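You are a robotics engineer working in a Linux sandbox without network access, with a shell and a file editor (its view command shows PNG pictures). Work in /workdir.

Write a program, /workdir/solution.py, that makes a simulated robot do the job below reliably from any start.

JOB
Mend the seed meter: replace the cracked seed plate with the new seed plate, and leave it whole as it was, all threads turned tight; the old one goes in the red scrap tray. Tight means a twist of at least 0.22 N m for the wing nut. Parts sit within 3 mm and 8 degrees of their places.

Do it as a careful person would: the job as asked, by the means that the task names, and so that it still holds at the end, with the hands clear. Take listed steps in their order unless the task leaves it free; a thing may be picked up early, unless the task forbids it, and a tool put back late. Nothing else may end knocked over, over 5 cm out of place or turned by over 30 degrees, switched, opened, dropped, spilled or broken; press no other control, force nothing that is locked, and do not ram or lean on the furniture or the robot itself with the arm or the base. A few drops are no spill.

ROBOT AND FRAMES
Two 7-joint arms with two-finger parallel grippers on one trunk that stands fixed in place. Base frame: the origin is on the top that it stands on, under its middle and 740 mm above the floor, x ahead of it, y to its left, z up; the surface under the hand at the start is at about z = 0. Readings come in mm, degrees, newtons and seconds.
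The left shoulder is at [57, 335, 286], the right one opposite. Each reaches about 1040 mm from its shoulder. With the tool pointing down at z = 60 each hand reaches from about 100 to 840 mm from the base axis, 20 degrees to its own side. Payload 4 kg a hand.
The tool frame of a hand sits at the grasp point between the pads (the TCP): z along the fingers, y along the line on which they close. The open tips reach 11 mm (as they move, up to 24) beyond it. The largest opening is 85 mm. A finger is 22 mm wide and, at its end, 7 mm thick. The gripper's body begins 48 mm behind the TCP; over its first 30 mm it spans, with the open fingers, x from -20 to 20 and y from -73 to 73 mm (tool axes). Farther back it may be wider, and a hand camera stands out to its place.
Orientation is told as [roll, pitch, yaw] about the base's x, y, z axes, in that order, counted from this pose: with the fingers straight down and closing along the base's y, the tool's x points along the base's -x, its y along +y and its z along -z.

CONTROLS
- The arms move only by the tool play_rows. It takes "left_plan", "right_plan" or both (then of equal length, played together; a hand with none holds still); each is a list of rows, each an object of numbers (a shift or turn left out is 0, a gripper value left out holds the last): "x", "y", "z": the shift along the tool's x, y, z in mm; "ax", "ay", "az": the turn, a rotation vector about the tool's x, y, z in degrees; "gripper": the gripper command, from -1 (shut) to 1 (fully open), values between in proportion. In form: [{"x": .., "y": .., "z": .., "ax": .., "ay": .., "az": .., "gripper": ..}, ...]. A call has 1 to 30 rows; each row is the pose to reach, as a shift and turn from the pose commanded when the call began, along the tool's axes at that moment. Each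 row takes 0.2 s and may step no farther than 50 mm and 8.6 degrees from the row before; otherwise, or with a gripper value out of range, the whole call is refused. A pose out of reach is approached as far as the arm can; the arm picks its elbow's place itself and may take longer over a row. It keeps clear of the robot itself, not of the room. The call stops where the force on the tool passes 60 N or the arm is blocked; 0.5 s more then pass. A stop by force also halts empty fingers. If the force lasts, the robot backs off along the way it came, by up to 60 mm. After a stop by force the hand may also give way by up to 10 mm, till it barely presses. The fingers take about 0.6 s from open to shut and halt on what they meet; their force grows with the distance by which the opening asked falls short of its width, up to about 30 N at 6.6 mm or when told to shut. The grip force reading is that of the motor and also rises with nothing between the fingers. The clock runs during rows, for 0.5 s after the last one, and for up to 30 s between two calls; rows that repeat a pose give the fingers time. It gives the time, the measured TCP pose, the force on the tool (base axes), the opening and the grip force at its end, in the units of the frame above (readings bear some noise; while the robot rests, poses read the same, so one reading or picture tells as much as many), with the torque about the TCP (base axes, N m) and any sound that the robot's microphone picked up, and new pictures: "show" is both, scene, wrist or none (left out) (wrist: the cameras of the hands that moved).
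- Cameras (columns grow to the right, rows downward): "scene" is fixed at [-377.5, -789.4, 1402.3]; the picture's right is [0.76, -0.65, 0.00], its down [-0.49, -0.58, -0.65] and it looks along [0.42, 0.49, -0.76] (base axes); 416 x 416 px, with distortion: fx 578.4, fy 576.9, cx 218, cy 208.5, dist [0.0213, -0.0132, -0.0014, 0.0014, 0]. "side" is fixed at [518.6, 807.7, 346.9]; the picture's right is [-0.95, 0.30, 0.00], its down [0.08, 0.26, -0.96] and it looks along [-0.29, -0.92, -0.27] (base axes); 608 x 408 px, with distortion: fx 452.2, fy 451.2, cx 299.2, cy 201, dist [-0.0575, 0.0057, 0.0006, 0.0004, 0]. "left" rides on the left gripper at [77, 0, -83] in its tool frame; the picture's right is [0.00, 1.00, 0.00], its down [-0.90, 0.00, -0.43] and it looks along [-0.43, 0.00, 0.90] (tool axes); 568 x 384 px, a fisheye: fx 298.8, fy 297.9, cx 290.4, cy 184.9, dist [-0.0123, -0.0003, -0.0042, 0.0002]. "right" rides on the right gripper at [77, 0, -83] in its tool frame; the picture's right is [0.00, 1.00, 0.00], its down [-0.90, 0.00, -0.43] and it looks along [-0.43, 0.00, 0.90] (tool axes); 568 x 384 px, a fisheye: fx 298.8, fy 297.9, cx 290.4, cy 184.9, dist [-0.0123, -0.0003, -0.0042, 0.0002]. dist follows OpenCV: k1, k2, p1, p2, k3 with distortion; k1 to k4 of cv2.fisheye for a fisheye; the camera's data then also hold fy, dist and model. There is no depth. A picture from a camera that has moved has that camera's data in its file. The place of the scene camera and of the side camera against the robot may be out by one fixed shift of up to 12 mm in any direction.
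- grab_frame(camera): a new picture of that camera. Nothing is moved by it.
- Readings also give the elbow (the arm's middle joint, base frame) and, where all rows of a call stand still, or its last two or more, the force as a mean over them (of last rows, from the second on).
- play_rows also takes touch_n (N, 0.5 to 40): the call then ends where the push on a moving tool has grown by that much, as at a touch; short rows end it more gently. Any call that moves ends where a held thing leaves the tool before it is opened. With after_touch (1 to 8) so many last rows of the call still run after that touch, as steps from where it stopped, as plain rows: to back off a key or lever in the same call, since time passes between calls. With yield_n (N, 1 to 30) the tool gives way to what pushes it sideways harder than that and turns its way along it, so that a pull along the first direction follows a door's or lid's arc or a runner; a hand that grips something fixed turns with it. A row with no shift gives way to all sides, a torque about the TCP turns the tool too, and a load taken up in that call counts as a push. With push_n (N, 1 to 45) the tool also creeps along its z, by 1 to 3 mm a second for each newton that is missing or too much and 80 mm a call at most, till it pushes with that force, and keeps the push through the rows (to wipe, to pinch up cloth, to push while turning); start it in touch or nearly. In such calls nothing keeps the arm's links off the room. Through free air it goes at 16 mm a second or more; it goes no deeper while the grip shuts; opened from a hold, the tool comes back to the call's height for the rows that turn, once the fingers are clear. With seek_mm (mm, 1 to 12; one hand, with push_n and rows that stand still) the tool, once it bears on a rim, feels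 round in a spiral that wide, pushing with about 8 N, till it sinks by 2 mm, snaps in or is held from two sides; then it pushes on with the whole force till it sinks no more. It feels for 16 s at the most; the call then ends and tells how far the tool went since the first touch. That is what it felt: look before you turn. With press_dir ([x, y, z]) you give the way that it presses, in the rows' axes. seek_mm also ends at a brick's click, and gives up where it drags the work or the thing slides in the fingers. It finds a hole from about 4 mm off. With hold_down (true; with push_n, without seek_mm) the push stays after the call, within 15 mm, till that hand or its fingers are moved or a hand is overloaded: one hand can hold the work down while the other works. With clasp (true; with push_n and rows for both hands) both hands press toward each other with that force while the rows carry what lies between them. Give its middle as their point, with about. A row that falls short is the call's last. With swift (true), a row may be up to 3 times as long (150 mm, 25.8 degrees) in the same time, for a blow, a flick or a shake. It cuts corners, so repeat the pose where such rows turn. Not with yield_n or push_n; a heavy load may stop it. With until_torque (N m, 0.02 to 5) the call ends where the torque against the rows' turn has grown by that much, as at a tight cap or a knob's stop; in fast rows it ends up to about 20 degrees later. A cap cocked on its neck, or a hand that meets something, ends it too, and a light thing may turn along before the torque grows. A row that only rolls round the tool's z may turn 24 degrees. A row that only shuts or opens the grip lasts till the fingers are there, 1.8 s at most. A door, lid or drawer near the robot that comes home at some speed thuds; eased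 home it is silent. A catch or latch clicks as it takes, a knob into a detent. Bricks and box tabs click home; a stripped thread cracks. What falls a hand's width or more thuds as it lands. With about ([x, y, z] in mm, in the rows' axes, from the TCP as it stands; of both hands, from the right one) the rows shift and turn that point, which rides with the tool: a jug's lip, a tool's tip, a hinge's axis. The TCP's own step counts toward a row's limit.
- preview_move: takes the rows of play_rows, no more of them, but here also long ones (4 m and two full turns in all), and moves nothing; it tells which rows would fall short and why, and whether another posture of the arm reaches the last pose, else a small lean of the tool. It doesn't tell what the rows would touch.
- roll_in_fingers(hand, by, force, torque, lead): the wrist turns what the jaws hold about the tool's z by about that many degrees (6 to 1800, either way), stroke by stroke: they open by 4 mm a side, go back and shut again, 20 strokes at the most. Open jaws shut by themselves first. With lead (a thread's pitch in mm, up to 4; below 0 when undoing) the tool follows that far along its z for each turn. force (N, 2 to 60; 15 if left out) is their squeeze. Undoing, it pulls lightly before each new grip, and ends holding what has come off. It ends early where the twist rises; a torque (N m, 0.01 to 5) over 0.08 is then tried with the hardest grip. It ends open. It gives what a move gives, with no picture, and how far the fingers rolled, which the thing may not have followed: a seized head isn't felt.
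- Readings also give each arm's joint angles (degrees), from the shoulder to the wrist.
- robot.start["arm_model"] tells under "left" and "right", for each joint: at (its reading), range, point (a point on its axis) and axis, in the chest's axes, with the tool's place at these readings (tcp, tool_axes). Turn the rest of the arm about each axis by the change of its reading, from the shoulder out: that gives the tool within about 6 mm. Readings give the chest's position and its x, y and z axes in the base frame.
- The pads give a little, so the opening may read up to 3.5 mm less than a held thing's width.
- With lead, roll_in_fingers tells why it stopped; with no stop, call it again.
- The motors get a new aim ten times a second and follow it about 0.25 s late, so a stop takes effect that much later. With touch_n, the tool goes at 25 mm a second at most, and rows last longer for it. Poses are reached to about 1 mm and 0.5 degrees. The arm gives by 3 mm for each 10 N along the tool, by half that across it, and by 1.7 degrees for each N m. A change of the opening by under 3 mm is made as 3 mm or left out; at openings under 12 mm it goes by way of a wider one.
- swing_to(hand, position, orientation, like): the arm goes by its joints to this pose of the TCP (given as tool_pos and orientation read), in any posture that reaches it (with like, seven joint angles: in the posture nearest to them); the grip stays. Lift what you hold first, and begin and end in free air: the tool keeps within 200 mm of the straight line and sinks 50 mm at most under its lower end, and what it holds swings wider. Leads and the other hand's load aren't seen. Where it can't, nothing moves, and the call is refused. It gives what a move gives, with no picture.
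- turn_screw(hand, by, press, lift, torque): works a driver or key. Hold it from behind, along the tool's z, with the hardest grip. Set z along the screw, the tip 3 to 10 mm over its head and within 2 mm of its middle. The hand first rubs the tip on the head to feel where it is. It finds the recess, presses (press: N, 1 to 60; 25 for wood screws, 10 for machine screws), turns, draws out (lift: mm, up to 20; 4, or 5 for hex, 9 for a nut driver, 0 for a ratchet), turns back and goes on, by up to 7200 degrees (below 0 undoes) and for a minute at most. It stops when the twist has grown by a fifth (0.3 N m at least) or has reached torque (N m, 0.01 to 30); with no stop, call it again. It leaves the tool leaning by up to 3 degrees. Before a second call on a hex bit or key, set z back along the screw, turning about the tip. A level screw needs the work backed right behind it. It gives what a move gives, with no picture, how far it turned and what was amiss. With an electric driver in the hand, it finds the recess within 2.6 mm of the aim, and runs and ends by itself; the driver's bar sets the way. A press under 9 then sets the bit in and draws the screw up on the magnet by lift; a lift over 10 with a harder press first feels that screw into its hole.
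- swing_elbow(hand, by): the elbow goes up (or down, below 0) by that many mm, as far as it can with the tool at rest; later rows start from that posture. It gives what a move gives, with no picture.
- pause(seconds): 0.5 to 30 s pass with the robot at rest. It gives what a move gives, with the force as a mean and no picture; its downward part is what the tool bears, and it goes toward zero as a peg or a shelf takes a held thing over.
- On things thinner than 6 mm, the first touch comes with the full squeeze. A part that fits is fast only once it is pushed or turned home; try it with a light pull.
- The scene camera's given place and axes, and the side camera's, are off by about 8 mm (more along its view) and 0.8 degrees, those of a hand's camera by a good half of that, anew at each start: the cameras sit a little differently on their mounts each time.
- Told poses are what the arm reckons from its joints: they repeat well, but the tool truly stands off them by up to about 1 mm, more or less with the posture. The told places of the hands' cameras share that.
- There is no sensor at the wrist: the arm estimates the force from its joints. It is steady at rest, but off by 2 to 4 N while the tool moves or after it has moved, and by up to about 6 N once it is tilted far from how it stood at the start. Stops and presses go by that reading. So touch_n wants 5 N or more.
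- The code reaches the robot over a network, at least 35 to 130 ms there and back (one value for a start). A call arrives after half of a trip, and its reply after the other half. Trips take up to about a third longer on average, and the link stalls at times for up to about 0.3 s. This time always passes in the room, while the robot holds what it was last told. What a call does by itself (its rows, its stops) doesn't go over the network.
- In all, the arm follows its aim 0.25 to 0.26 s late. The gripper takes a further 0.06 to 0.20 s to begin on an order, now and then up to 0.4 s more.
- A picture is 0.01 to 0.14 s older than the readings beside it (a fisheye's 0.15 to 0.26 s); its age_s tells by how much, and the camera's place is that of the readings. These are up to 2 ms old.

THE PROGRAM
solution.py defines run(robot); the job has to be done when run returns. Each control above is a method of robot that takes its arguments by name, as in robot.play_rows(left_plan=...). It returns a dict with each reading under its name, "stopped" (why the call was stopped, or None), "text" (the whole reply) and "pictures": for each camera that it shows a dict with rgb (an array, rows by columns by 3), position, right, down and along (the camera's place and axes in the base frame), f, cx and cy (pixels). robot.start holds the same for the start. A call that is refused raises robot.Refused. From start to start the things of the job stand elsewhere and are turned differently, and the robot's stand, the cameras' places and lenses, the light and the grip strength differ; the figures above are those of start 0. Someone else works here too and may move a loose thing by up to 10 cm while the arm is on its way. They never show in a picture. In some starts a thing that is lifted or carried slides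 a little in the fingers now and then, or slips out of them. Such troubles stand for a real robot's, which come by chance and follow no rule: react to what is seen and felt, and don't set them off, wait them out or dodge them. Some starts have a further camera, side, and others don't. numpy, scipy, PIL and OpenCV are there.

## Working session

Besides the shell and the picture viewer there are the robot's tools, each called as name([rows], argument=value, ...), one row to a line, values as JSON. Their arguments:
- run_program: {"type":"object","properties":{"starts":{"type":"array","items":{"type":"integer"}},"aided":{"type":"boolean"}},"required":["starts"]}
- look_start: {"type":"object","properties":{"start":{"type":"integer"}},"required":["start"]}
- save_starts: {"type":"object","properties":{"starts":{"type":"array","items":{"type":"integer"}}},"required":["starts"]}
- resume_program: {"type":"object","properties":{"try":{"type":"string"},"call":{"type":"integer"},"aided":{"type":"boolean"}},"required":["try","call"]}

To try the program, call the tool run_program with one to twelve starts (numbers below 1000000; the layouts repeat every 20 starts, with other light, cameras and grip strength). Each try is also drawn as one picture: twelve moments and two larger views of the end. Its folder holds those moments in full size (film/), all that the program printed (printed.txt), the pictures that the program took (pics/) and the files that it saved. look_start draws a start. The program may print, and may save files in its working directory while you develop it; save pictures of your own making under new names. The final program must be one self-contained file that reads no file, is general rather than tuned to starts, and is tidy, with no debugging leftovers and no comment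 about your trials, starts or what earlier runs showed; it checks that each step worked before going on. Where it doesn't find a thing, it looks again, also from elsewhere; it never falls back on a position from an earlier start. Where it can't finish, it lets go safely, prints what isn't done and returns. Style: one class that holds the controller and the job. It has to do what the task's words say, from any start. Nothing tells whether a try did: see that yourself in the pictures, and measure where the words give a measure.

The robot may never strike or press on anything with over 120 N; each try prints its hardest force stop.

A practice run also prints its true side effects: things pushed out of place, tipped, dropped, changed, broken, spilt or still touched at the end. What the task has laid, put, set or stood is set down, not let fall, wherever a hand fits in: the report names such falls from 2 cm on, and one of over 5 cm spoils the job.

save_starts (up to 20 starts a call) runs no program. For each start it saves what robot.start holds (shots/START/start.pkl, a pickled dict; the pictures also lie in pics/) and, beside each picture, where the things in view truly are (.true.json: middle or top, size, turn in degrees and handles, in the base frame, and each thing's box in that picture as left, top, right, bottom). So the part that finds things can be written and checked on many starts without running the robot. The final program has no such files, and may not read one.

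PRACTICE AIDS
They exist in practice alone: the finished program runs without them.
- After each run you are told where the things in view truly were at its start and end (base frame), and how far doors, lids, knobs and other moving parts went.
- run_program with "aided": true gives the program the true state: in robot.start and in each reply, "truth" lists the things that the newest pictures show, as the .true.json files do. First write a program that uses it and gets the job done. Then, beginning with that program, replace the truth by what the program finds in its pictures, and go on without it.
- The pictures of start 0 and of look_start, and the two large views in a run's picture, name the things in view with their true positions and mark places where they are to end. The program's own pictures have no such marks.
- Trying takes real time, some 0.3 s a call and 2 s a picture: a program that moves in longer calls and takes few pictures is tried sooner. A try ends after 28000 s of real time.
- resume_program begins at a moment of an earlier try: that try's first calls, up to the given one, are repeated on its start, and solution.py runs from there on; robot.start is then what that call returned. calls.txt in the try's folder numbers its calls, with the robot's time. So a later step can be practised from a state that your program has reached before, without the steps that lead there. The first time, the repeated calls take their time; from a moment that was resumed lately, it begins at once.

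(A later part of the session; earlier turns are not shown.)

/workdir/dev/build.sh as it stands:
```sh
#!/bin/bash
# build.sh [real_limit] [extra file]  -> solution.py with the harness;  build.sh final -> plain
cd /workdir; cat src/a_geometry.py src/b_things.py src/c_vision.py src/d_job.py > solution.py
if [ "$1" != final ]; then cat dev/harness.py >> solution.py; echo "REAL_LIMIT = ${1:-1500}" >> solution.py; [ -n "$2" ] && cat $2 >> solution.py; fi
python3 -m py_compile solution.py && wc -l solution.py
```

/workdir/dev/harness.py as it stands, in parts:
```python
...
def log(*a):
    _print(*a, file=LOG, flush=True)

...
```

View /workdir/runs/010_start0/film.png

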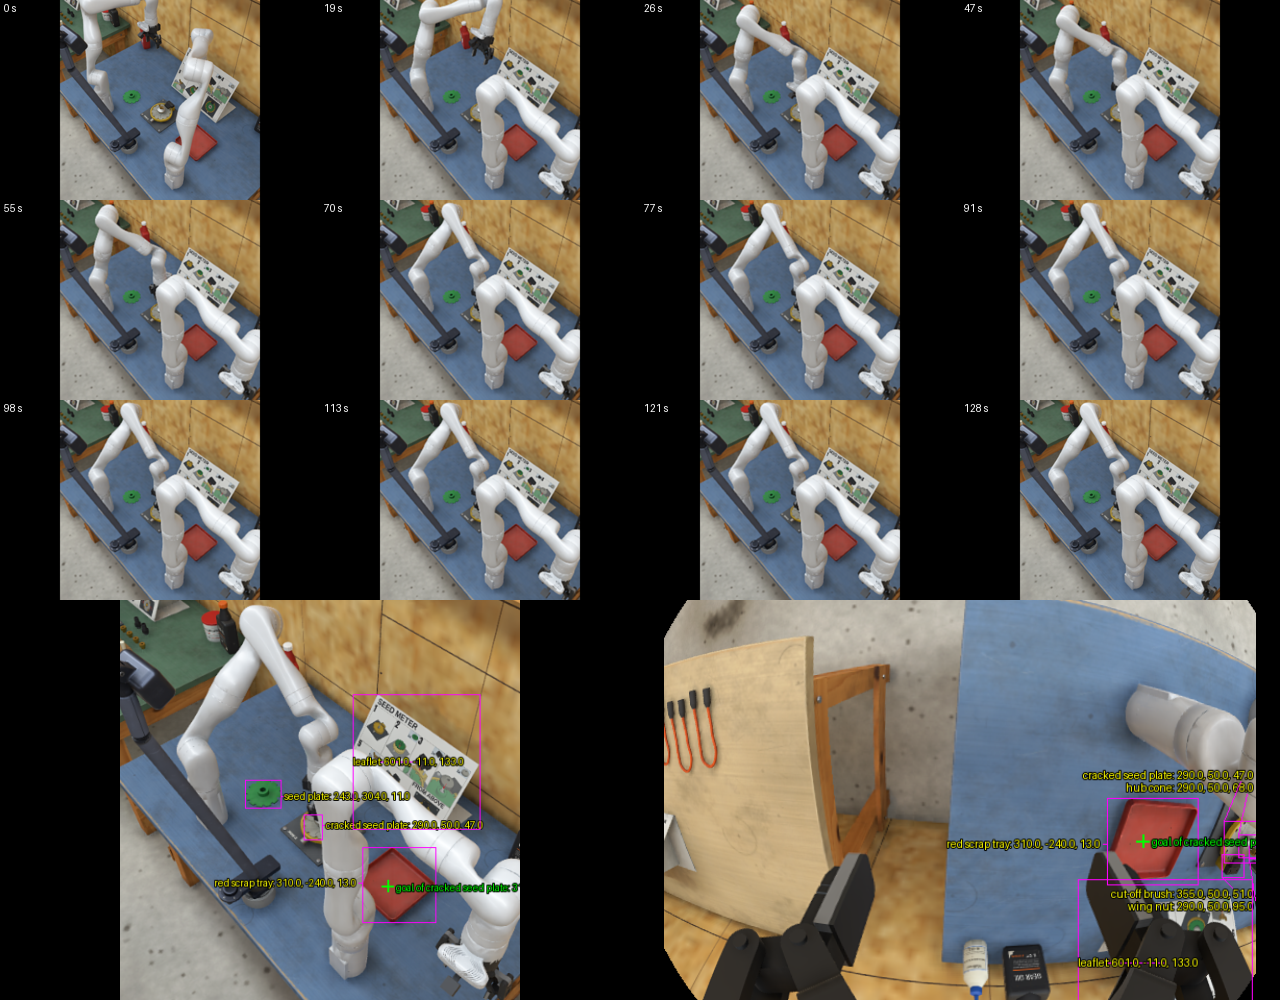

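```bash
cd /workdir && dev/build.sh 1500
```

```text
1285 solution.py
```

run_program(starts=[0,1,2,3,4,5,6,7,9,13,15,18], aided=true)

```text
start 0: the program ran to its end; ended at 561 s after 296 calls; force stops 0; side effects: none; picture: runs/011_start0/film.png
truly, at the start (base frame, mm): seed plate middle [243.0, 304.0, 11.0], turned 145.0 degrees; cut-off brush middle [355.0, 50.0, 51.0], turned -90.0 degrees; hub cone middle [290.0, 50.0, 68.0], turned -90.0 degrees; wing nut middle [290.0, 50.0, 89.0], turned -90.0 degrees; cracked seed plate middle [290.0, 50.0, 47.0], turned -90.0 degrees; red scrap tray top [310.0, -240.0, 4.0], turned -90.0 degrees; leaflet middle [601.0, -11.0, 133.0], turned -91.0 degrees; red scrap tray middle [310.0, -240.0, 13.0], turned -90.0 degrees
truly, at the end (base frame, mm): seed plate middle [291.0, 50.0, 47.0], turned 150.0 degrees; cut-off brush middle [354.0, 50.0, 51.0], turned -90.0 degrees; hub cone middle [290.0, 50.0, 68.0], turned -90.0 degrees; wing nut middle [290.0, 50.0, 89.0], turned 30.0 degrees; cracked seed plate middle [311.0, -240.0, 15.0], turned -90.0 degrees; red scrap tray top [310.0, -240.0, 4.0], turned -90.0 degrees; red scrap tray middle [310.0, -240.0, 13.0], turned -90.0 degrees
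proof 0.22
proof 0.51
tighten the wing nut: the wing nut binds before it is down
tighten the wing nut: the wing nut is not seen on the stud
tighten the wing nut: the wing nut is not seen on the stud
tighten the wing nut: the wing nut is not seen on the stud
tighten the wing nut: the wing nut is not seen on the stud
tighten the wing nut: the wing nut is not seen on the stud
tighten the wing nut: the wing nut is not seen on the stud
Not done: tighten the wing nut, check the work
sim 561.2 real 978 calls 296

start 1: the program ran to its end; ended at 586 s after 208 calls; force stops 0; side effects: none; picture: runs/011_start1/film.png
truly, at the start (base frame, mm): seed plate middle [240.0, 218.0, 11.0], turned -43.0 degrees; cut-off brush middle [354.0, 0.0, 51.0], turned -90.0 degrees; hub cone middle [290.0, 0.0, 68.0], turned -90.0 degrees; wing nut middle [290.0, 0.0, 89.0], turned -90.0 degrees; cracked seed plate middle [290.0, 0.0, 47.0], turned -90.0 degrees; red scrap tray top [310.0, -290.0, 4.0], turned -90.0 degrees; leaflet middle [562.0, -122.0, 133.0], turned -90.0 degrees; red scrap tray middle [310.0, -290.0, 13.0], turned -90.0 degrees; oil bottle middle [665.0, -500.0, 109.0], turned -84.0 degrees
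truly, at the end (base frame, mm): seed plate middle [240.0, 218.0, 11.0], turned -43.0 degrees; cut-off brush middle [354.0, 0.0, 51.0], turned -90.0 degrees; hub cone middle [289.0, 1.0, 68.0], turned -90.0 degrees; wing nut middle [432.0, 145.0, 11.0], turned 59.0 degrees; cracked seed plate middle [290.0, 0.0, 47.0], turned -90.0 degrees; red scrap tray top [310.0, -290.0, 4.0], turned -90.0 degrees; oil bottle middle [654.0, 620.0, 109.0], turned -113.0 degrees
take off the cone: the cone slipped out of the fingers
take off the cone: the cone is nowhere to be seen
take off the cone: the cone is nowhere to be seen
take off the cone: the cone is nowhere to be seen
take off the cone: the cone is nowhere to be seen
take off the cone: the cone is nowhere to be seen
take off the cone: the cone is nowhere to be seen
Not done: take off the cone, take off the brush, put the cracked plate in the scrap tray, fit the new plate, fit the brush, fit the cone, put on the wing nut, tighten the wing nut, check the work
sim 585.5 real 872 calls 208

start 2: the program ran to its end; ended at 486 s after 268 calls; force stops 0; side effects: none; picture: runs/011_start2/film.png
truly, at the start (base frame, mm): seed plate middle [242.0, 229.0, 11.0], turned 110.0 degrees; cut-off brush middle [354.0, 0.0, 51.0], turned -90.0 degrees; hub cone middle [290.0, 0.0, 68.0], turned -90.0 degrees; wing nut middle [290.0, 0.0, 89.0], turned -90.0 degrees; cracked seed plate middle [290.0, 0.0, 47.0], turned -90.0 degrees; red scrap tray top [310.0, -290.0, 4.0], turned -90.0 degrees; leaflet middle [592.0, -61.0, 133.0], turned -84.0 degrees; red scrap tray middle [310.0, -290.0, 13.0], turned -90.0 degrees
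truly, at the end (base frame, mm): seed plate middle [290.0, 1.0, 47.0], turned 90.0 degrees; cut-off brush middle [354.0, 0.0, 51.0], turned -90.0 degrees; hub cone middle [290.0, 0.0, 68.0], turned -90.0 degrees; wing nut middle [290.0, 0.0, 89.0], turned 162.0 degrees; cracked seed plate middle [311.0, -278.0, 15.0], turned -90.0 degrees; red scrap tray top [310.0, -290.0, 4.0], turned -90.0 degrees
proof 0.15
proof 0.46
tighten the wing nut: the wing nut binds before it is down
tighten the wing nut: the wing nut is not seen on the stud
tighten the wing nut: the wing nut is not seen on the stud
tighten the wing nut: the wing nut is not seen on the stud
tighten the wing nut: the wing nut is not seen on the stud
tighten the wing nut: the wing nut is not seen on the stud
tighten the wing nut: the wing nut is not seen on the stud
Not done: tighten the wing nut, check the work
sim 486.1 real 917 calls 268

start 3: the program ran to its end; ended at 579 s after 291 calls; force stops 0; side effects: none; picture: runs/011_start3/film.png
truly, at the start (base frame, mm): seed plate middle [129.0, 171.0, 11.0], turned -16.0 degrees; cut-off brush middle [354.0, -50.0, 51.0], turned -90.0 degrees; hub cone middle [290.0, -50.0, 68.0], turned -90.0 degrees; wing nut middle [290.0, -50.0, 89.0], turned -90.0 degrees; cracked seed plate middle [290.0, -50.0, 47.0], turned -90.0 degrees; red scrap tray top [310.0, -340.0, 4.0], turned -90.0 degrees; red scrap tray middle [310.0, -340.0, 13.0], turned -90.0 degrees; leaflet middle [572.0, -138.0, 133.0], turned -78.0 degrees
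truly, at the end (base frame, mm): seed plate middle [290.0, -49.0, 47.0], turned -31.0 degrees; cut-off brush middle [355.0, -50.0, 51.0], turned -90.0 degrees; hub cone middle [290.0, -51.0, 68.0], turned -91.0 degrees; wing nut middle [290.0, -50.0, 89.0], turned -4.0 degrees; cracked seed plate middle [310.0, -330.0, 15.0], turned -90.0 degrees; red scrap tray top [310.0, -340.0, 4.0], turned -90.0 degrees; leaflet middle [572.0, -138.0, 133.0], turned -78.0 degrees
proof 0.24
proof 0.32
proof 0.44
tighten the wing nut: the wing nut binds before it is down
tighten the wing nut: the wing nut is not seen on the stud
tighten the wing nut: the wing nut is not seen on the stud
tighten the wing nut: the wing nut is not seen on the stud
tighten the wing nut: the wing nut is not seen on the stud
tighten the wing nut: the wing nut is not seen on the stud
tighten the wing nut: the wing nut is not seen on the stud
Not done: tighten the wing nut, check the work
sim 579.2 real 1035 calls 291

start 4: the program ran to its end; ended at 493 s after 267 calls; force stops 2, the hardest at 60 N; side effects: none; picture: runs/011_start4/film.png
truly, at the start (base frame, mm): seed plate middle [72.0, 144.0, 11.0], turned 119.0 degrees; cut-off brush middle [304.0, -50.0, 51.0], turned -90.0 degrees; hub cone middle [240.0, -50.0, 68.0], turned -90.0 degrees; wing nut middle [240.0, -50.0, 89.0], turned -90.0 degrees; cracked seed plate middle [240.0, -50.0, 47.0], turned -90.0 degrees; red scrap tray top [260.0, -340.0, 4.0], turned -90.0 degrees; leaflet middle [515.0, -56.0, 133.0], turned -77.0 degrees; oil bottle middle [615.0, -550.0, 109.0], turned -84.0 degrees; squeeze bottle middle [592.0, -670.0, 86.0], turned -71.0 degrees; red scrap tray middle [260.0, -340.0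, 13.0], turned -90.0 degrees
truly, at the end (base frame, mm): seed plate middle [240.0, -51.0, 47.0], turned 90.0 degrees; cut-off brush middle [305.0, -50.0, 51.0], turned -90.0 degrees; hub cone middle [240.0, -51.0, 68.0], turned -89.0 degrees; wing nut middle [78.0, -165.0, 8.0], turned 21.0 degrees; cracked seed plate middle [261.0, -329.0, 15.0], turned -91.0 degrees; red scrap tray top [260.0, -340.0, 4.0], turned -90.0 degrees; leaflet middle [515.0, -56.0, 133.0], turned -77.0 degrees
put on the wing nut: the nut slipped out of the fingers
put on the wing nut: the fingers met something on the way to the nut
put on the wing nut: the left hand did not get where it was sent
put on the wing nut: the left hand did not get where it was sent
put on the wing nut: the left hand did not get where it was sent
put on the wing nut: the left hand did not get where it was sent
put on the wing nut: the left hand did not get where it was sent
Not done: put on the wing nut, tighten the wing nut, check the work
withdraw the hand: the left hand did not get where it was sent
sim 492.7 real 906 calls 267

start 5: the program ran to its end; ended at 537 s after 288 calls; force stops 0; side effects: none; picture: runs/011_start5/film.png
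truly, at the start (base frame, mm): seed plate middle [328.0, 414.0, 11.0], turned 171.0 degrees; cut-off brush middle [355.0, 50.0, 51.0], turned -90.0 degrees; hub cone middle [290.0, 50.0, 68.0], turned -90.0 degrees; wing nut middle [290.0, 50.0, 89.0], turned -90.0 degrees; cracked seed plate middle [290.0, 50.0, 47.0], turned -90.0 degrees; red scrap tray top [310.0, -240.0, 4.0], turned -90.0 degrees; leaflet middle [548.0, -14.0, 133.0], turned -97.0 degrees; red scrap tray middle [310.0, -240.0, 13.0], turned -90.0 degrees
truly, at the end (base frame, mm): seed plate middle [290.0, 49.0, 47.0], turned 150.0 degrees; cut-off brush middle [354.0, 50.0, 51.0], turned -90.0 degrees; hub cone middle [291.0, 50.0, 68.0], turned -90.0 degrees; wing nut middle [290.0, 50.0, 89.0], turned 133.0 degrees; cracked seed plate middle [311.0, -239.0, 15.0], turned -90.0 degrees; red scrap tray top [310.0, -240.0, 4.0], turned -90.0 degrees; leaflet middle [548.0, -14.0, 133.0], turned -97.0 degrees
proof 0.25
proof 0.39
proof 0.47
tighten the wing nut: the wing nut binds before it is down
tighten the wing nut: the wing nut is not seen on the stud
tighten the wing nut: the wing nut is not seen on the stud
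tighten the wing nut: the wing nut is not seen on the stud
tighten the wing nut: the wing nut is not seen on the stud
tighten the wing nut: the wing nut is not seen on the stud
proof 0.73
tighten the wing nut: the wing nut binds before it is down
Not done: tighten the wing nut, check the work
sim 536.8 real 950 calls 288

start 6: the program ran to its end; ended at 596 s after 285 calls; force stops 0; side effects: none; picture: runs/011_start6/film.png
truly, at the start (base frame, mm): seed plate middle [164.0, 170.0, 11.0], turned -117.0 degrees; cut-off brush middle [354.0, -50.0, 51.0], turned -90.0 degrees; hub cone middle [290.0, -50.0, 68.0], turned -90.0 degrees; wing nut middle [290.0, -50.0, 89.0], turned -90.0 degrees; cracked seed plate middle [290.0, -50.0, 47.0], turned -90.0 degrees; red scrap tray top [310.0, -340.0, 4.0], turned -90.0 degrees; leaflet middle [534.0, 69.0, 133.0], turned -89.0 degrees; red scrap tray middle [310.0, -340.0, 13.0], turned -90.0 degrees
truly, at the end (base frame, mm): seed plate middle [290.0, -51.0, 47.0], turned -90.0 degrees; cut-off brush middle [354.0, -50.0, 51.0], turned -90.0 degrees; hub cone middle [290.0, -50.0, 68.0], turned -91.0 degrees; wing nut middle [290.0, -50.0, 89.0], turned 141.0 degrees; cracked seed plate middle [312.0, -328.0, 15.0], turned -90.0 degrees; red scrap tray top [310.0, -340.0, 4.0], turned -90.0 degrees; leaflet middle [534.0, 69.0, 133.0], turned -89.0 degrees
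proof 0.32
proof 0.60
tighten the wing nut: the wing nut binds before it is down
tighten the wing nut: the wing nut is not seen on the stud
tighten the wing nut: the wing nut is not seen on the stud
tighten the wing nut: the wing nut is not seen on the stud
tighten the wing nut: the wing nut is not seen on the stud
tighten the wing nut: the wing nut is not seen on the stud
tighten the wing nut: the wing nut is not seen on the stud
Not done: tighten the wing nut, check the work
sim 595.6 real 1010 calls 285

start 7: the program ran to its end; ended at 531 s after 285 calls; force stops 0; side effects: none; picture: runs/011_start7/film.png
truly, at the start (base frame, mm): seed plate middle [275.0, 247.0, 11.0], turned 3.0 degrees; cut-off brush middle [355.0, 50.0, 51.0], turned -90.0 degrees; hub cone middle [290.0, 50.0, 68.0], turned -90.0 degrees; wing nut middle [290.0, 50.0, 89.0], turned -90.0 degrees; cracked seed plate middle [290.0, 50.0, 47.0], turned -90.0 degrees; red scrap tray top [310.0, -240.0, 4.0], turned -90.0 degrees; leaflet middle [555.0, 83.0, 133.0], turned -77.0 degrees; red scrap tray middle [310.0, -240.0, 13.0], turned -90.0 degrees
truly, at the end (base frame, mm): seed plate middle [291.0, 50.0, 47.0], turned 30.0 degrees; cut-off brush middle [354.0, 50.0, 51.0], turned -91.0 degrees; hub cone middle [290.0, 50.0, 68.0], turned -91.0 degrees; wing nut middle [290.0, 50.0, 89.0], turned -51.0 degrees; cracked seed plate middle [310.0, -238.0, 15.0], turned -90.0 degrees; red scrap tray top [310.0, -240.0, 4.0], turned -90.0 degrees; leaflet middle [555.0, 83.0, 133.0], turned -77.0 degrees
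proof 0.36
proof 0.48
tighten the wing nut: the wing nut binds before it is down
tighten the wing nut: the wing nut is not seen on the stud
tighten the wing nut: the wing nut is not seen on the stud
tighten the wing nut: the wing nut is not seen on the stud
tighten the wing nut: the wing nut is not seen on the stud
tighten the wing nut: the wing nut is not seen on the stud
proof 0.23
proof 0.59
tighten the wing nut: the wing nut binds before it is down
Not done: tighten the wing nut, check the work
sim 531.0 real 961 calls 285

start 9: the program ran to its end; ended at 517 s after 276 calls; force stops 0; side effects: none; picture: runs/011_start9/film.png
truly, at the start (base frame, mm): seed plate middle [301.0, 266.0, 11.0], turned -122.0 degrees; cut-off brush middle [304.0, 0.0, 51.0], turned -90.0 degrees; hub cone middle [240.0, 0.0, 68.0], turned -90.0 degrees; wing nut middle [240.0, 0.0, 89.0], turned -90.0 degrees; cracked seed plate middle [240.0, 0.0, 47.0], turned -90.0 degrees; red scrap tray top [260.0, -290.0, 4.0], turned -90.0 degrees; leaflet middle [548.0, -62.0, 133.0], turned -84.0 degrees; red scrap tray middle [260.0, -290.0, 13.0], turned -90.0 degrees; oil bottle middle [615.0, -500.0, 109.0], turned -84.0 degrees
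truly, at the end (base frame, mm): seed plate middle [240.0, 1.0, 47.0], turned -150.0 degrees; cut-off brush middle [305.0, 0.0, 51.0], turned -90.0 degrees; hub cone middle [240.0, 1.0, 68.0], turned -85.0 degrees; wing nut middle [240.0, 0.0, 89.0], turned -23.0 degrees; cracked seed plate middle [261.0, -291.0, 15.0], turned -90.0 degrees; red scrap tray top [260.0, -290.0, 4.0], turned -90.0 degrees; leaflet middle [548.0, -62.0, 133.0], turned -84.0 degrees
proof 0.45
tighten the wing nut: the wing nut binds before it is down
tighten the wing nut: the wing nut is not seen on the stud
tighten the wing nut: the wing nut is not seen on the stud
tighten the wing nut: the wing nut is not seen on the stud
tighten the wing nut: the wing nut is not seen on the stud
tighten the wing nut: the wing nut is not seen on the stud
tighten the wing nut: the wing nut is not seen on the stud
Not done: tighten the wing nut, check the work
sim 516.6 real 930 calls 276

start 13: the program ran to its end; ended at 525 s after 274 calls; force stops 0; side effects: none; picture: runs/011_start13/film.png
truly, at the start (base frame, mm): seed plate middle [187.0, 157.0, 11.0], turned 156.0 degrees; cut-off brush middle [354.0, -100.0, 51.0], turned -90.0 degrees; hub cone middle [290.0, -100.0, 68.0], turned -90.0 degrees; wing nut middle [290.0, -100.0, 89.0], turned -90.0 degrees; cracked seed plate middle [290.0, -100.0, 47.0], turned -90.0 degrees; red scrap tray top [310.0, -390.0, 4.0], turned -90.0 degrees; leaflet middle [534.0, -185.0, 133.0], turned -91.0 degrees; red scrap tray middle [310.0, -390.0, 13.0], turned -90.0 degrees; oil bottle middle [665.0, -600.0, 109.0], turned -84.0 degrees
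truly, at the end (base frame, mm): seed plate middle [290.0, -100.0, 47.0], turned 150.0 degrees; cut-off brush middle [354.0, -100.0, 51.0], turned -90.0 degrees; hub cone middle [290.0, -100.0, 68.0], turned -91.0 degrees; wing nut middle [290.0, -100.0, 89.0], turned -45.0 degrees; cracked seed plate middle [312.0, -379.0, 15.0], turned -90.0 degrees; red scrap tray top [310.0, -390.0, 4.0], turned -90.0 degrees
proof 0.16
proof 0.24
proof 0.52
tighten the wing nut: the wing nut binds before it is down
tighten the wing nut: the wing nut is not seen on the stud
tighten the wing nut: the wing nut is not seen on the stud
tighten the wing nut: the wing nut is not seen on the stud
tighten the wing nut: the wing nut is not seen on the stud
tighten the wing nut: the wing nut is not seen on the stud
tighten the wing nut: the wing nut is not seen on the stud
Not done: tighten the wing nut, check the work
sim 525.5 real 982 calls 274

start 15: the program ran to its end; ended at 482 s after 268 calls; force stops 0; side effects: none; picture: runs/011_start15/film.png
truly, at the start (base frame, mm): seed plate middle [199.0, 173.0, 11.0], turned 8.0 degrees; cut-off brush middle [254.0, -100.0, 51.0], turned -90.0 degrees; hub cone middle [190.0, -100.0, 68.0], turned -90.0 degrees; wing nut middle [190.0, -100.0, 89.0], turned -90.0 degrees; cracked seed plate middle [190.0, -100.0, 47.0], turned -90.0 degrees; red scrap tray top [210.0, -390.0, 4.0], turned -90.0 degrees; leaflet middle [501.0, -38.0, 133.0], turned -88.0 degrees; oil bottle middle [565.0, -600.0, 109.0], turned -84.0 degrees; red scrap tray middle [210.0, -390.0, 13.0], turned -90.0 degrees; squeeze bottle middle [541.0, -720.0, 86.0], turned -71.0 degrees
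truly, at the end (base frame, mm): seed plate middle [190.0, -100.0, 47.0], turned 29.0 degrees; cut-off brush middle [255.0, -101.0, 51.0], turned -90.0 degrees; hub cone middle [190.0, -100.0, 68.0], turned -118.0 degrees; wing nut middle [190.0, -100.0, 89.0], turned 23.0 degrees; cracked seed plate middle [211.0, -379.0, 15.0], turned -90.0 degrees; red scrap tray top [210.0, -390.0, 4.0], turned -90.0 degrees
proof 0.26
proof 0.36
proof 0.45
tighten the wing nut: the wing nut binds before it is down
tighten the wing nut: the wing nut is not seen on the stud
tighten the wing nut: the wing nut is not seen on the stud
tighten the wing nut: the wing nut is not seen on the stud
tighten the wing nut: the wing nut is not seen on the stud
tighten the wing nut: the wing nut is not seen on the stud
tighten the wing nut: the wing nut is not seen on the stud
Not done: tighten the wing nut, check the work
sim 481.9 real 914 calls 268

start 18: the program ran to its end; ended at 482 s after 258 calls; force stops 1, the hardest at 60 N; side effects: none; picture: runs/011_start18/film.png
truly, at the start (base frame, mm): seed plate middle [197.0, 345.0, 11.0], turned 74.0 degrees; cut-off brush middle [255.0, 50.0, 51.0], turned -90.0 degrees; hub cone middle [190.0, 50.0, 68.0], turned -90.0 degrees; wing nut middle [190.0, 50.0, 89.0], turned -90.0 degrees; cracked seed plate middle [190.0, 50.0, 47.0], turned -90.0 degrees; red scrap tray top [210.0, -240.0, 4.0], turned -90.0 degrees; leaflet middle [458.0, 79.0, 133.0], turned -94.0 degrees; red scrap tray middle [210.0, -240.0, 13.0], turned -90.0 degrees; oil bottle middle [554.0, 670.0, 109.0], turned -113.0 degrees
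truly, at the end (base frame, mm): seed plate middle [190.0, 51.0, 47.0], turned 89.0 degrees; cut-off brush middle [254.0, 50.0, 51.0], turned -90.0 degrees; hub cone middle [189.0, 50.0, 68.0], turned -85.0 degrees; wing nut middle [67.0, 22.0, 9.0], turned -24.0 degrees; cracked seed plate middle [216.0, -230.0, 15.0], turned -90.0 degrees; red scrap tray top [210.0, -240.0, 4.0], turned -90.0 degrees; oil bottle middle [565.0, -450.0, 109.0], turned -84.0 degrees; red scrap tray middle [210.0, -240.0, 13.0], turned -90.0 degrees; leaflet middle [458.0, 79.0, 133.0], turned -94.0 degrees
take off the wing nut: the nut slipped out of the fingers
take off the wing nut: the left hand did not get where it was sent
take off the wing nut: the left hand did not get where it was sent
take off the wing nut: the left hand did not get where it was sent
fit the cone: the cone slipped out of the fingers
fit the cone: the cone slipped out of the fingers
put on the wing nut: the right hand did not get where it was sent
put on the wing nut: the right hand did not get where it was sent
put on the wing nut: the right hand did not get where it was sent
put on the wing nut: the right hand did not get where it was sent
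put on the wing nut: the right hand did not get where it was sent
put on the wing nut: the right hand did not get where it was sent
put on the wing nut: the right hand did not get where it was sent
Not done: put on the wing nut, tighten the wing nut, check the work
withdraw the hand: the right hand did not get where it was sent
sim 482.0 real 868 calls 258
```

```bash
cd /workdir; cat > dev/lg.sh <<'E'
#!/bin/bash
# lg.sh try from to : log lines between two call numbers
awk -v a=$2 -v b=$3 '{ if ($1 ~ /^[0-9]+$/) n=$1; if (n>=a && n<=b) print }' runs/$1/log.txt | sed -e 's/  */ /g' -e 's/\[ /[/g' -e 's/ \]/]/g' -e 's/take_off>//; s/bring>//; s/look_at_load>look_at_load/lal/; s/>look>look//; s/array//g' | cut -c1-${4:-250}
E
chmod +x dev/lg.sh; grep -h -c SLID runs/011*/log.txt | tr '\n' ' '; echo; dev/lg.sh 011_start1 46 80
```

```text
0 1 0 1 0 0 0 2 2 1 0 0 
46 148.4 unscrew_nut>twist l [290.2 -1.3 112.6] [0. 0.1 112.] w 54.4 F [1.4 1.1 1.] Tz -0.04 J [16 44 -61 110 47 56 -31] 
47 151.8 unscrew_nut>twist l [289.9 0.4 113.7] [0.2 0.2 -67.9] w 17.3 F [3.3 5.9 -1.1] Tz 0.04 J [100 45 72 113 -50 61 -118] 
48 156.1 unscrew_nut>twist l [289.3 -1.4 114.] [0.1 0. 111.9] w 54.4 F [0. -0.3 0.] Tz 0.06 J [16 44 -62 110 47 56 -31] 
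49 159.8 unscrew_nut>twist l [289.7 -0.3 116.5] [0.1 0. -68.1] w 16.6 F [-0.7 2.6 1.] Tz 0.04 J [100 45 72 112 -50 62 -118] MOVED nut [290.0, 0.0, 97.0]->[290.0, -1.0, 99.0] yaw 89.0 tilt 0
50 161.9 unscrew_nut>move l [290. -0.7 122.8] [-0.1 0. -68.2] w 16.6 F [-0.4 0.7 -2.2] Tz 0.1 J [100 44 72 112 -49 62 -118] MOVED nut [290.0, -1.0, 99.0]->[290.0, -1.0, 106.0] yaw 89.0 tilt 0
51 LOOK unscrew_nut>lift
52 163.0 unscrew_nut>lift>move l [289.9 -0.2 129.8] [0. 0. -68.2] w 16.6 F [0.7 -0.2 -1.2] Tz 0.02 J [101 44 73 112 -48 63 -119] load-err [0.1 0. 0.8] tilt 0/0
53 LOOK lal load-err [0.1 0. 0.8] tilt 0/0
 load nut [-0.1 0.1 -0.1] [0. 0.1 -0.] at [290.2 -1.1 101.9] yaw -91.1 tilt 0.2
54 LOOK lal load-err [0.2 -0.1 0.9] tilt 0/0
 load nut [-0. 0.1 -0.] [0. 0. 0.] at [290.2 -1.1 101.9] yaw -91.1 tilt 0.2
55 166.5 carry>move l [431.5 145.3 130.] [-0.1 -0.2 -97.9] w 16.6 F [-0.4 1.3 -0.2] Tz 0.1 J [67 39 62 109 -41 58 -68] load-err [0.3 0.3 1.1] tilt 0/0
56 168.3 set_down>move l [432.4 144.4 59.7] [-0.3 -0.2 -98.4] w 16.6 F [0.2 2.1 1.2] Tz 0.06 J [61 45 54 112 -50 50 -61] load-err [0.1 -0.6 2.8] tilt 0/0
57 LOOK lal load-err [0.1 -0.6 2.8] tilt 0/0
 load nut SLID [-0.5 -0. 4.3] [0. 0.1 0.1] at [432. 142.9 27.5] yaw -121.4 tilt 0.3
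58 169.8 set_down>move l [432.4 145.9 46.4] [0.4 -0.1 -97.9] w 16.6 F [-0.5 0.6 -0.6] Tz 0.0 J [61 46 53 114 -52 47 -60] load-err [0.3 -0.6 -0.8] tilt 0/0
59 171.6 set_down>move l [432.6 145.5 31.] [0.1 -0.5 -98.5] w 16.6 F [0.4 0.1 3.4] Tz 0.08 J [59 48 50 114 -54 46 -58] load-err [0.4 -1.1 -1.2] tilt 0/0
60 173.0 release>grip l [432.4 145.5 30.1] [-0.3 -0.2 -98.5] w 54.4 F [0.2 0.8 1.8] Tz 0.06 J [59 48 51 113 -54 46 -58] 
61 174.7 release>move l [432.3 145.6 89.9] [-0.3 -0.2 -98.5] w 54.4 F [1.2 -0.1 -0.4] Tz 0.08 J [64 42 58 111 -46 53 -64] 
62 LOOK look>look
 note nut 0.90 [431.9 144.2 -1.1] yaw -121.3 tilt 0.3 ('err', ([-0.2, -0.8, -1.1]), 59.0, 0)
== take off the cone 174.7 call 62
 plan cone left pick [289.9 -0.6 81.] -150 lean 0 goal [360. 192. 0.] -150 cost 23
63 176.2 approach>travel>rise>move l [432.1 145.7 170.1] [-0.1 -0.2 -98.5] w 54.4 F [0.7 -0.3 1.9] Tz 0.08 J [68 35 65 106 -36 63 -72] 
64 178.1 approach>travel>move l [373.9 175.3 389.9] [-0.1 -0.2 -98.4] w 54.4 F [-0.4 2.9 0.] Tz 0.0 J [94 12 85 88 -13 91 -90] 
65 182.8 approach>travel>swing l [260.1 42.8 390.1] [-0.1 0. -150.] w 54.4 F [1.2 1.3 -1.3] Tz 0.03 J [57 5 2 86 0 89 -85] 
66 184.6 approach>travel>move l [290. -0.8 169.4] [-0.3 0. -150.5] w 72.3 F [0.3 1.3 -1.] Tz 0.11 J [54 22 -1 106 1 52 -85] 
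67 185.9 approach>travel>move l [289.7 -0.2 126.7] [0.4 0.1 -150.5] w 72.3 F [0. 0. 1.] Tz 0.03 J [54 26 -1 111 1 43 -86] 
68 LOOK approach
 note cone 0.63 [290.1 -1. 57.8] yaw -0.0 tilt 0.2 ('err', ([0.1, -0.9, -0.2]), -90.0, 0)
69 187.2 grasp>move l [290.1 -0.9 110.5] [0. -0.5 -149.9] w 72.3 F [0.5 0.7 -0.6] Tz 0.14 J [54 28 -1 111 0 41 -85] 
70 189.2 grasp>move l [290. -1.2 80.4] [0. 0. -150.] w 72.3 F [-0.8 0.9 0.] Tz 0.07 J [54 32 -1 113 1 36 -86] 
71 191.1 grasp>grip l [290. -1.3 80.5] [0. 0. -150.] w 51.8 F [-0.6 1.2 0.2] Tz 0.03 J [54 32 -1 113 1 36 -86] 
72 LOOK lift
73 lift>move EXC the cone slipped out of the fingers time_s: 192.8 | left_tool_pos: [290.3, -1.7, 125.2] | left_orientation: [0.3, 0.1, -150.0] | left_force: [-0.5, 0.7, 1.9] | left_wrist_torque: [-0.1, -0.07, 0.02] | left_gripper_width: 28.2 | left_
## take off the cone: the cone slipped out of the fingers
74 194.4 free_hand>grip l [290.1 -1.6 125.2] [0.3 0.1 -150.] w 54.7 F [-1.1 0.7 1.5] Tz 0.02 J [54 26 -1 110 1 43 -86] MOVED cone [290.0, -1.0, 68.0]->[289.0, 1.0, 68.0] yaw -90.0 tilt 0
75 195.6 free_hand>move l [290. -1.7 170.] [0.3 0.1 -150.] w 54.7 F [1. 0.4 -0.5] Tz 0.03 J [54 22 -1 107 0 51 -86] 
76 200.7 find>travel>swing l [291.2 -1.4 209.8] [0. 0. 124.8] w 54.7 F [-0.4 1.3 0.8] Tz 0.04 J [52 19 -3 103 1 58 -1] 
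77 202.4 find>travel>move l [290.6 -2.3 209.6] [0. 0. 124.8] w 85.1 F [-0.1 0.6 1.1] Tz 0.04 J [52 19 -4 103 1 58 -1] 
78 LOOK find
 note cone 0.21 [293.5 -5.7 102.6] yaw -0.0 tilt 0.4 ('err', ([4.5, -6.6, 44.6]), -90.0, 0)
 note cone 0.11 [587.7 120.3 0.] yaw -0.1 tilt 0.0 ('err', ([298.7, 119.3, -58.]), -90.0, 0)
79 210.5 find>travel>swing l [315. 75.8 449.6] [-0.2 20.1 -0.1] w 85.1 F [1.1 0.6 1.1] Tz 0.03 J [26 19 -15 61 -9 115 137] 
80 211.7 find>travel>move l [314. 75.1 450.6] [0.2 19.7 0.] w 85.1 F [1.5 -0.2 -0.7] Tz -0.02 J [26 19 -15 61 -9 116 136] 
```

```bash
cd /workdir && dev/lg.sh 011_start18 48 82; echo ------; grep -n "slipped" runs/011_start4/log.txt runs/011_start18/log.txt | cut -c1-300
```

```text
48 152.5 unscrew_nut>twist l [190.6 49.4 113.2] [-0.1 0.2 111.4] w 53.9 F [2.5 -0.1 -0.3] Tz -0.08 J [22 31 -58 126 40 43 -39] 
49 155.8 unscrew_nut>twist l [189.8 49.2 115.6] [0.3 -0.2 -68.1] w 16.8 F [1.7 1.6 -1.3] Tz -0.11 J [118 36 77 129 -47 52 -123] MOVED nut [190.0, 50.0, 97.0]->[190.0, 49.0, 99.0] yaw 90.0 tilt 0
50 157.2 unscrew_nut>move l [190.1 50.2 122.6] [0.2 -0.3 -68.4] w 16.8 F [1.9 -0.6 -2.6] Tz -0.13 J [119 35 78 129 -45 52 -124] MOVED nut [190.0, 49.0, 99.0]->[190.0, 50.0, 106.0] yaw 89.0 tilt 0
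51 LOOK unscrew_nut>lift
52 158.1 unscrew_nut>lift>move l [190.3 50.3 129.9] [0.3 -0.2 -68.4] w 16.8 F [0.8 0. -1.8] Tz -0.04 J [120 34 80 128 -44 53 -125] load-err [0.2 -0.2 -0.1] tilt 0/0
53 LOOK lal load-err [0.2 -0.2 -0.1] tilt 0/0
 load nut [0.1 0.2 0.1] [0.1 -0.1 0.1] at [190.4 50. 101.8] yaw -91.6 tilt 0.4
54 LOOK lal load-err [0.4 0. -0.2] tilt 0/0
 load nut [0.1 0.1 0.1] [0. -0. 0.] at [190.5 50.1 101.8] yaw -91.6 tilt 0.4
55 carry>move EXC the nut slipped out of the fingers time_s: 159.9 | left_tool_pos: [107.9, -40.7, 130.1] | left_orientation: [0.1, 0.3, -105.9] | left_force: [0.8, 0.6, -0.8] | left_wrist_torque: [0.15, 0.16, 0.0] | left_gripper_width: 0.0 | left_fi
## take off the wing nut: the nut slipped out of the fingers
56 161.3 free_hand>grip l [107.8 -40.6 129.9] [0. 0.2 -105.8] w 54.5 F [1.3 -0.4 0.3] Tz 0.03 J [127 36 66 117 -41 55 -114] MOVED nut [190.0, 50.0, 113.0]->[67.0, 22.0, 9.0] yaw -24.0 tilt 90
57 162.5 free_hand>move l [107.9 -40.4 170.] [0. 0.1 -105.8] w 54.5 F [2.1 0.8 -2.2] Tz -0.05 J [131 32 70 113 -35 60 -118] 
58 164.1 find>travel>move l [104.6 -18.2 390.7] [0. 0. -105.8] w 54.5 F [2. 1. -1.] Tz -0.1 J [151 16 90 88 -16 92 -136] 
59 171.7 find>travel>swing l [104.8 -16.5 389.9] [-0.1 0. 97.2] w 54.5 F [1.2 0.5 -1.1] Tz -0.11 J [83 5 1 86 0 89 0] 
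60 173.6 find>travel>move l [108.1 -41.2 210.3] [-0.1 0. 97.3] w 85.3 F [2.4 -0.2 -1.3] Tz -0.03 J [81 15 -2 108 1 57 0] 
61 LOOK find
 note nut 0.14 [101.8 -28.6 102.] yaw 21.4 tilt 0.2 ('err', ([34.8, -50.6, 104.]), -24.0, 90)
 note nut 0.91 [259.7 32.2 -0.] yaw 69.7 tilt 0.0 ('err', ([192.7, 10.2, 2.]), -24.0, 90)
 plan nut left pick [260. 25.5 30.1] 92 lean 16 goal [264. -96. 0.] 92 cost 41
62 176.6 approach>travel>move l [260. 26.1 168.7] [0.6 -15.9 92.2] w 54.5 F [-0.4 0.1 1.4] Tz -0.04 J [64 27 2 101 6 67 24] 
63 178.1 approach>travel>move l [259.3 25.3 75.8] [0. -16. 92.4] w 54.5 F [-0.9 -0.4 0.5] Tz 0.15 J [64 36 2 106 7 52 20] 
64 LOOK approach
 note nut 0.14 [261.2 31.6 -0.1] yaw 70.1 tilt 0.1 ('err', ([194.2, 9.6, 1.9]), -24.0, 90)
 note nut 0.48 [656.9 337.1 0.] yaw 49.1 tilt 0.0 ('err', ([589.9, 315.1, 2.]), -24.0, 90)
65 180.0 find>travel>rise>move l [259.6 24.9 170.3] [-0.2 -15.8 92.4] w 54.5 F [1.7 -0.4 -1.7] Tz 0.16 J [65 27 3 101 6 66 23] 
66 182.0 approach>find>travel>move l [259. 32.3 209.6] [-0.1 -0.3 123.6] w 85.3 F [1.7 -0.4 -1.4] Tz -0.08 J [63 14 8 111 -2 56 3] 
67 LOOK approach>find
 note nut 0.15 [258.5 32. 0.] yaw 68.6 tilt 0.1 ('err', ([191.4, 10. , 2.]), -24.0, 90)
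 note nut 0.35 [72.6 15.7 -0.] yaw 20.1 tilt 0.0 ('err', ([5.6, -6.3, 2.]), -24.0, 90)
68 190.1 approach>find>travel>swing l [314.4 75.2 450.] [0. 20. 0.3] w 85.3 F [-0.7 -1.1 -0.6] Tz -0.1 J [28 19 -12 61 -10 116 137] 
69 191.3 approach>find>travel>move l [314.4 75.1 449.9] [0. 20.1 -0.2] w 85.3 F [-0.2 -0.9 -0.3] Tz -0.1 J [28 19 -12 61 -10 116 138] 
70 LOOK approach>find
 note nut 0.00 [259.7 32.2 -0.] yaw 69.7 tilt 0.0 ('err', ([192.7, 10.2, 2.]), -24.0, 90)
 note nut 0.83 [255. 75.2 0.] yaw 0.0 tilt 0.0 ('err', ([188. , 53.2, 2.]), -24.0, 90)
 plan nut left pick [258.1 76.5 29.3] 23 lean 8 goal [300. 204. 0.] 23 cost 30
71 195.2 approach>travel>swing l [275.5 54.4 389.5] [-0.1 -0.2 22.7] w 85.3 F [2.1 -0.7 0.5] Tz 0.13 J [51 5 -1 86 0 89 105] 
72 196.7 approach>travel>move l [257.2 77. 170.3] [0.1 8. 22.3] w 54.5 F [1. 0.7 -1.1] Tz 0.06 J [46 15 1 119 -10 50 120] 
73 198.3 approach>travel>move l [259.1 72.4 79.5] [-1.2 7.6 22.1] w 56.0 F [0.5 -2.3 12.] Tz 0.08 J [43 26 -2 126 -13 31 124] MOVED brush [254.0, 50.0, 51.0]->[255.0, 50.0, 51.0] yaw -90.0 tilt 0
## take off the wing nut: the left hand did not get where it was sent
 plan nut left pick [258.1 76.5 29.3] 23 lean 8 goal [300. 204. 0.] 23 cost 30
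74 200.2 approach>travel>move l [259.6 72.9 79.2] [-1.1 7.9 22.2] w 56.8 F [0.5 -7. 21.3] Tz -0.03 J [44 26 -1 126 -14 31 125] 
## take off the wing nut: the left hand did not get where it was sent
 plan nut left pick [258.1 76.5 29.3] 23 lean 8 goal [300. 204. 0.] 23 cost 30
75 202.5 approach>travel>move l [259.5 73.5 78.9] [-0.8 8. 22.2] w 58.0 F [-0.8 -10.8 29.9] Tz -0.15 J [44 26 -1 126 -14 31 125] 
76 LOOK approach
 note nut 0.00 [255. 75.2 0.] yaw 0.0 tilt 0.0 ('err', ([188. , 53.2, 2.]), -24.0, 90)
 note nut 0.61 [579.5 -168.6 -0.] yaw 110.2 tilt 0.0 ('err', ([512.5, -190.6, 2.]), -24.0, 90)
 plan nut right pick [579.3 -172. 29.3] 88 lean 8 goal [252. -96. 0.] 118 cost 82
77 204.9 approach>use>rise>move l [257.8 79.5 155.4] [2.3 8.6 23.3] w 54.5 F [0.7 0.2 -1.5] Tz 0.0 J [45 18 0 118 -9 50 119] 
## take off the wing nut: the left hand did not get where it was sent
== take off the cone 204.9 call 77
 plan cone left pick [189.8 49.4 81.] 29 lean 0 goal [228. -96. 0.] 59 cost 28
78 206.0 approach>travel>rise>move l [258. 79.1 171.] [2.4 8.6 23.3] w 54.8 F [1.4 -0.6 -0.3] Tz 0.13 J [45 16 0 117 -9 53 118] 
79 207.2 approach>travel>move l [189.8 49.6 169.2] [-0.3 0. 29.3] w 72.8 F [1. 1.1 -0.7] Tz -0.04 J [76 11 13 123 -3 45 90] 
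80 208.4 approach>travel>move l [189.3 49.8 125.9] [0.2 0.1 29.2] w 72.8 F [1.4 1. -0.3] Tz 0.14 J [74 17 11 127 -6 37 92] 
81 LOOK approach
 note cone 0.50 [189.9 49.3 57.8] yaw -1.0 tilt 0.3 ('err', ([-0.2, -0.7, -0.2]), -90.0, 0)
 note cone 0.19 [522. -175.7 -0.] yaw -0.0 tilt 0.0 ('err', ([332. , -225.7, -58.]), -90.0, 0)
82 209.6 find>travel>rise>move l [189.5 49.6 170.5] [0.1 0.1 29.3] w 72.8 F [0.8 0. -1.1] Tz 0.01 J [75 11 11 123 -3 46 90] 
------
runs/011_start4/log.txt:293:216 fit>bring>lift>move EXC the nut slipped out of the fingers time_s: 404.7 | left_tool_pos: [71.7, -132.1, 90.9] | left_orientation: [0.0, -0.1, 6.9] | left_force: [-1.0, -2.2, -1.2] | left_wrist_torque: [0.38, -0.16, 0.08] | left_gripper_width: 0.0 | left_finger_force:
runs/011_start4/log.txt:294:## put on the wing nut: the nut slipped out of the fingers
runs/011_start18/log.txt:66:55 take_off>bring>carry>move EXC the nut slipped out of the fingers time_s: 159.9 | left_tool_pos: [107.9, -40.7, 130.1] | left_orientation: [0.1, 0.3, -105.9] | left_force: [0.8, 0.6, -0.8] | left_wrist_torque: [0.15, 0.16, 0.0] | left_gripper_width: 0.0 | left_finger_fo
runs/011_start18/log.txt:67:## take off the wing nut: the nut slipped out of the fingers
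runs/011_start18/log.txt:274:199 fit>bring>lift>move EXC the cone slipped out of the fingers time_s: 396.4 | left_tool_pos: [87.1, 628.5, 389.5] | left_orientation: [-0.2, -0.1, -5.3] | left_force: [2.2, -0.3, -0.6] | left_wrist_torque: [0.13, 0.33, 0.1] | left_gripper_width: 60.0 | left_finger_forc
runs/011_start18/log.txt:275:## fit the cone: the cone slipped out of the fingers
runs/011_start18/log.txt:291:211 fit>bring>lift>move EXC the cone slipped out of the fingers time_s: 416.4 | left_tool_pos: [87.0, 628.5, 389.5] | left_orientation: [-0.2, -0.1, -5.3] | left_force: [2.3, -0.4, -0.5] | left_wrist_torque: [0.13, 0.33, 0.09] | left_gripper_width: 60.0 | left_finger_for
runs/011_start18/log.txt:292:## fit the cone: the cone slipped out of the fingers
```

```bash
cd /workdir && for d in runs/011_*; do echo "== $d"; grep -B2 -E "SLID" $d/log.txt | grep -E "SLID|LOOK" | sed -e 's/  */ /g; s/look_at_load>look_at_load/lal/; s/>look>look//' | cut -c1-200; grep MOVED $d/log.txt | grep -v -E "twist|unscrew|tighten" | sed -e 's/  */ /g' -e 's/ [lr] \[.*MOVED/ MOVED/' | cut -c1-200; done
```

```text
== runs/011_start0
81 191.4 take_off>bring>release>move MOVED new plate [243.0, 304.0, 11.0]->[195.0, 305.0, 11.0] yaw 145.0 tilt 0
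82 LOOK take_off>bring>look>look MOVED new plate [195.0, 305.0, 11.0]->[190.0, 305.0, 11.0] yaw 145.0 tilt 0
83 192.7 approach>travel>rise>move MOVED new plate [190.0, 305.0, 11.0]->[176.0, 305.0, 11.0] yaw 145.0 tilt 0
100 222.4 take_off>bring>release>grip MOVED brush [443.0, 95.0, 9.0]->[443.0, 95.0, 8.0] yaw -90.0 tilt 3
183 371.1 fit>bring>grasp>grip MOVED brush [443.0, 95.0, 8.0]->[443.0, 93.0, 8.0] yaw -91.0 tilt 3
198 387.0 fit>bring>release>grip MOVED brush [355.0, 50.0, 51.0]->[354.0, 50.0, 51.0] yaw -90.0 tilt 3
== runs/011_start1
57 LOOK lal load-err [ 0.1 -0.6 2.8] tilt 0/0
 load nut SLID [-0.5 -0. 4.3] [0. 0.1 0.1] at [432. 142.9 27.5] yaw -121.4 tilt 0.3
74 194.4 free_hand>grip MOVED cone [290.0, -1.0, 68.0]->[289.0, 1.0, 68.0] yaw -90.0 tilt 0
== runs/011_start13
100 232.8 take_off>bring>release>grip MOVED brush [168.0, -253.0, 9.0]->[168.0, -253.0, 8.0] yaw -120.0 tilt 3
== runs/011_start15
151 LOOK lal load-err [1.3 0.5 0.7] tilt 3/2
 load brush SLID [-1.7 -0.1 1.5] [-0.1 -1.1 -0.1] at [ 59.7 -156.4 100.7] yaw 0.1 tilt 3.6
96 200.1 take_off>bring>release>grip MOVED brush [47.0, -157.0, 9.0]->[48.0, -157.0, 8.0] yaw -90.0 tilt 3
163 287.2 fit>bring>release>grip MOVED brush [255.0, -101.0, 51.0]->[255.0, -101.0, 51.0] yaw -90.0 tilt 3
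168 293.9 bring>approach>travel>move MOVED cone [-25.0, -169.0, 10.0]->[-30.0, -117.0, 10.0] yaw -88.0 tilt 0
== runs/011_start18
56 161.3 free_hand>grip MOVED nut [190.0, 50.0, 113.0]->[67.0, 22.0, 9.0] yaw -24.0 tilt 90
73 198.3 bring>approach>travel>move MOVED brush [254.0, 50.0, 51.0]->[255.0, 50.0, 51.0] yaw -90.0 tilt 0
212 417.9 free_hand>grip MOVED cone [228.0, -96.0, 10.0]->[224.0, -96.0, 10.0] yaw -60.0 tilt 0
== runs/011_start2
96 215.8 take_off>bring>release>grip MOVED brush [203.0, -154.0, 9.0]->[204.0, -154.0, 8.0] yaw -121.0 tilt 3
== runs/011_start3
100 224.9 take_off>bring>release>grip MOVED brush [360.0, 95.0, 9.0]->[360.0, 95.0, 8.0] yaw -60.0 tilt 3
182 379.6 fit>bring>release>grip MOVED brush [355.0, -50.0, 51.0]->[355.0, -50.0, 51.0] yaw -90.0 tilt 3
== runs/011_start4
53 LOOK lal load-err [ 0.7 -1. -1.2] tilt 0/0
 load nut SLID [ 1.9 0.2 -1.5] [-0.1 1.9 -0.2] at [240.1 -48.2 103.3] yaw -89.9 tilt 1.8
175 LOOK lal load-err [1.2 0.3 2.2] tilt 4/0
 load brush SLID [-0.4 0.1 1.1] [ 0.1 -4.5 0. ] at [317.2 -48.6 59.1] yaw -0.3 tilt 4.5
103 223.5 take_off>bring>release>grip MOVED brush [226.0, -192.0, 9.0]->[227.0, -192.0, 8.0] yaw -90.0 tilt 3
217 406.3 free_hand>grip MOVED nut [72.0, -133.0, 11.0]->[78.0, -165.0, 8.0] yaw 21.0 tilt 129
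234 432.2 fit>bring>grasp>move MOVED cone [241.0, -50.0, 68.0]->[239.0, -50.0, 68.0] yaw -84.0 tilt 0
258 480.2 bring>approach>travel>move MOVED brush [305.0, -49.0, 51.0]->[304.0, -50.0, 51.0] yaw -90.0 tilt 0
266 492.0 move MOVED brush [305.0, -50.0, 51.0]->[305.0, -50.0, 51.0] yaw -90.0 tilt 3
== runs/011_start5
113 LOOK lal load-err [ 0.5 -0.1 3.3] tilt 0/0
 load old plate SLID [-0.2 0. 3.2] [ 0.1 -0. 0. ] at [ 311.8 -238.1 33.1] yaw -0.4 tilt 0.2
208 LOOK lal load-err [ 0.4 -0.5 2.5] tilt 0/0
 load nut SLID [0.8 0. 1.5] [0.2 0.4 0.5] at [291.1 51.6 95. ] yaw 29.5 tilt 0.6
98 227.8 take_off>bring>release>grip MOVED brush [370.0, -96.0, 9.0]->[371.0, -96.0, 8.0] yaw -90.0 tilt 3
192 357.1 bring>approach>travel>move MOVED nut [132.0, 61.0, 11.0]->[81.0, 42.0, 11.0] yaw -140.0 tilt 0
== runs/011_start6
72 LOOK lal load-err [-1.2 0.5 -0.9] tilt 0/0
 load cone SLID [ 0.4 0.9 -0.9] [ 0.1 -0.1 -0. ] at [290.6 -51.1 103. ] yaw 0.4 tilt 0.1
98 230.0 take_off>bring>release>grip MOVED brush [154.0, -191.0, 9.0]->[155.0, -191.0, 8.0] yaw -90.0 tilt 3
197 418.3 fit>bring>grasp>grip MOVED cone [108.0, 25.0, 10.0]->[108.0, 23.0, 10.0] yaw -90.0 tilt 0
== runs/011_start7
100 227.7 take_off>bring>release>grip MOVED brush [419.0, -109.0, 9.0]->[419.0, -109.0, 8.0] yaw -90.0 tilt 3
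162 319.0 fit>bring>release>grip MOVED brush [355.0, 50.0, 51.0]->[354.0, 50.0, 51.0] yaw -91.0 tilt 3
== runs/011_start9
100 227.7 take_off>bring>release>grip MOVED brush [394.0, 35.0, 9.0]->[395.0, 35.0, 8.0] yaw -90.0 tilt 3
174 331.1 fit>bring>release>grip MOVED brush [305.0, 0.0, 51.0]->[305.0, 0.0, 51.0] yaw -90.0 tilt 3
```

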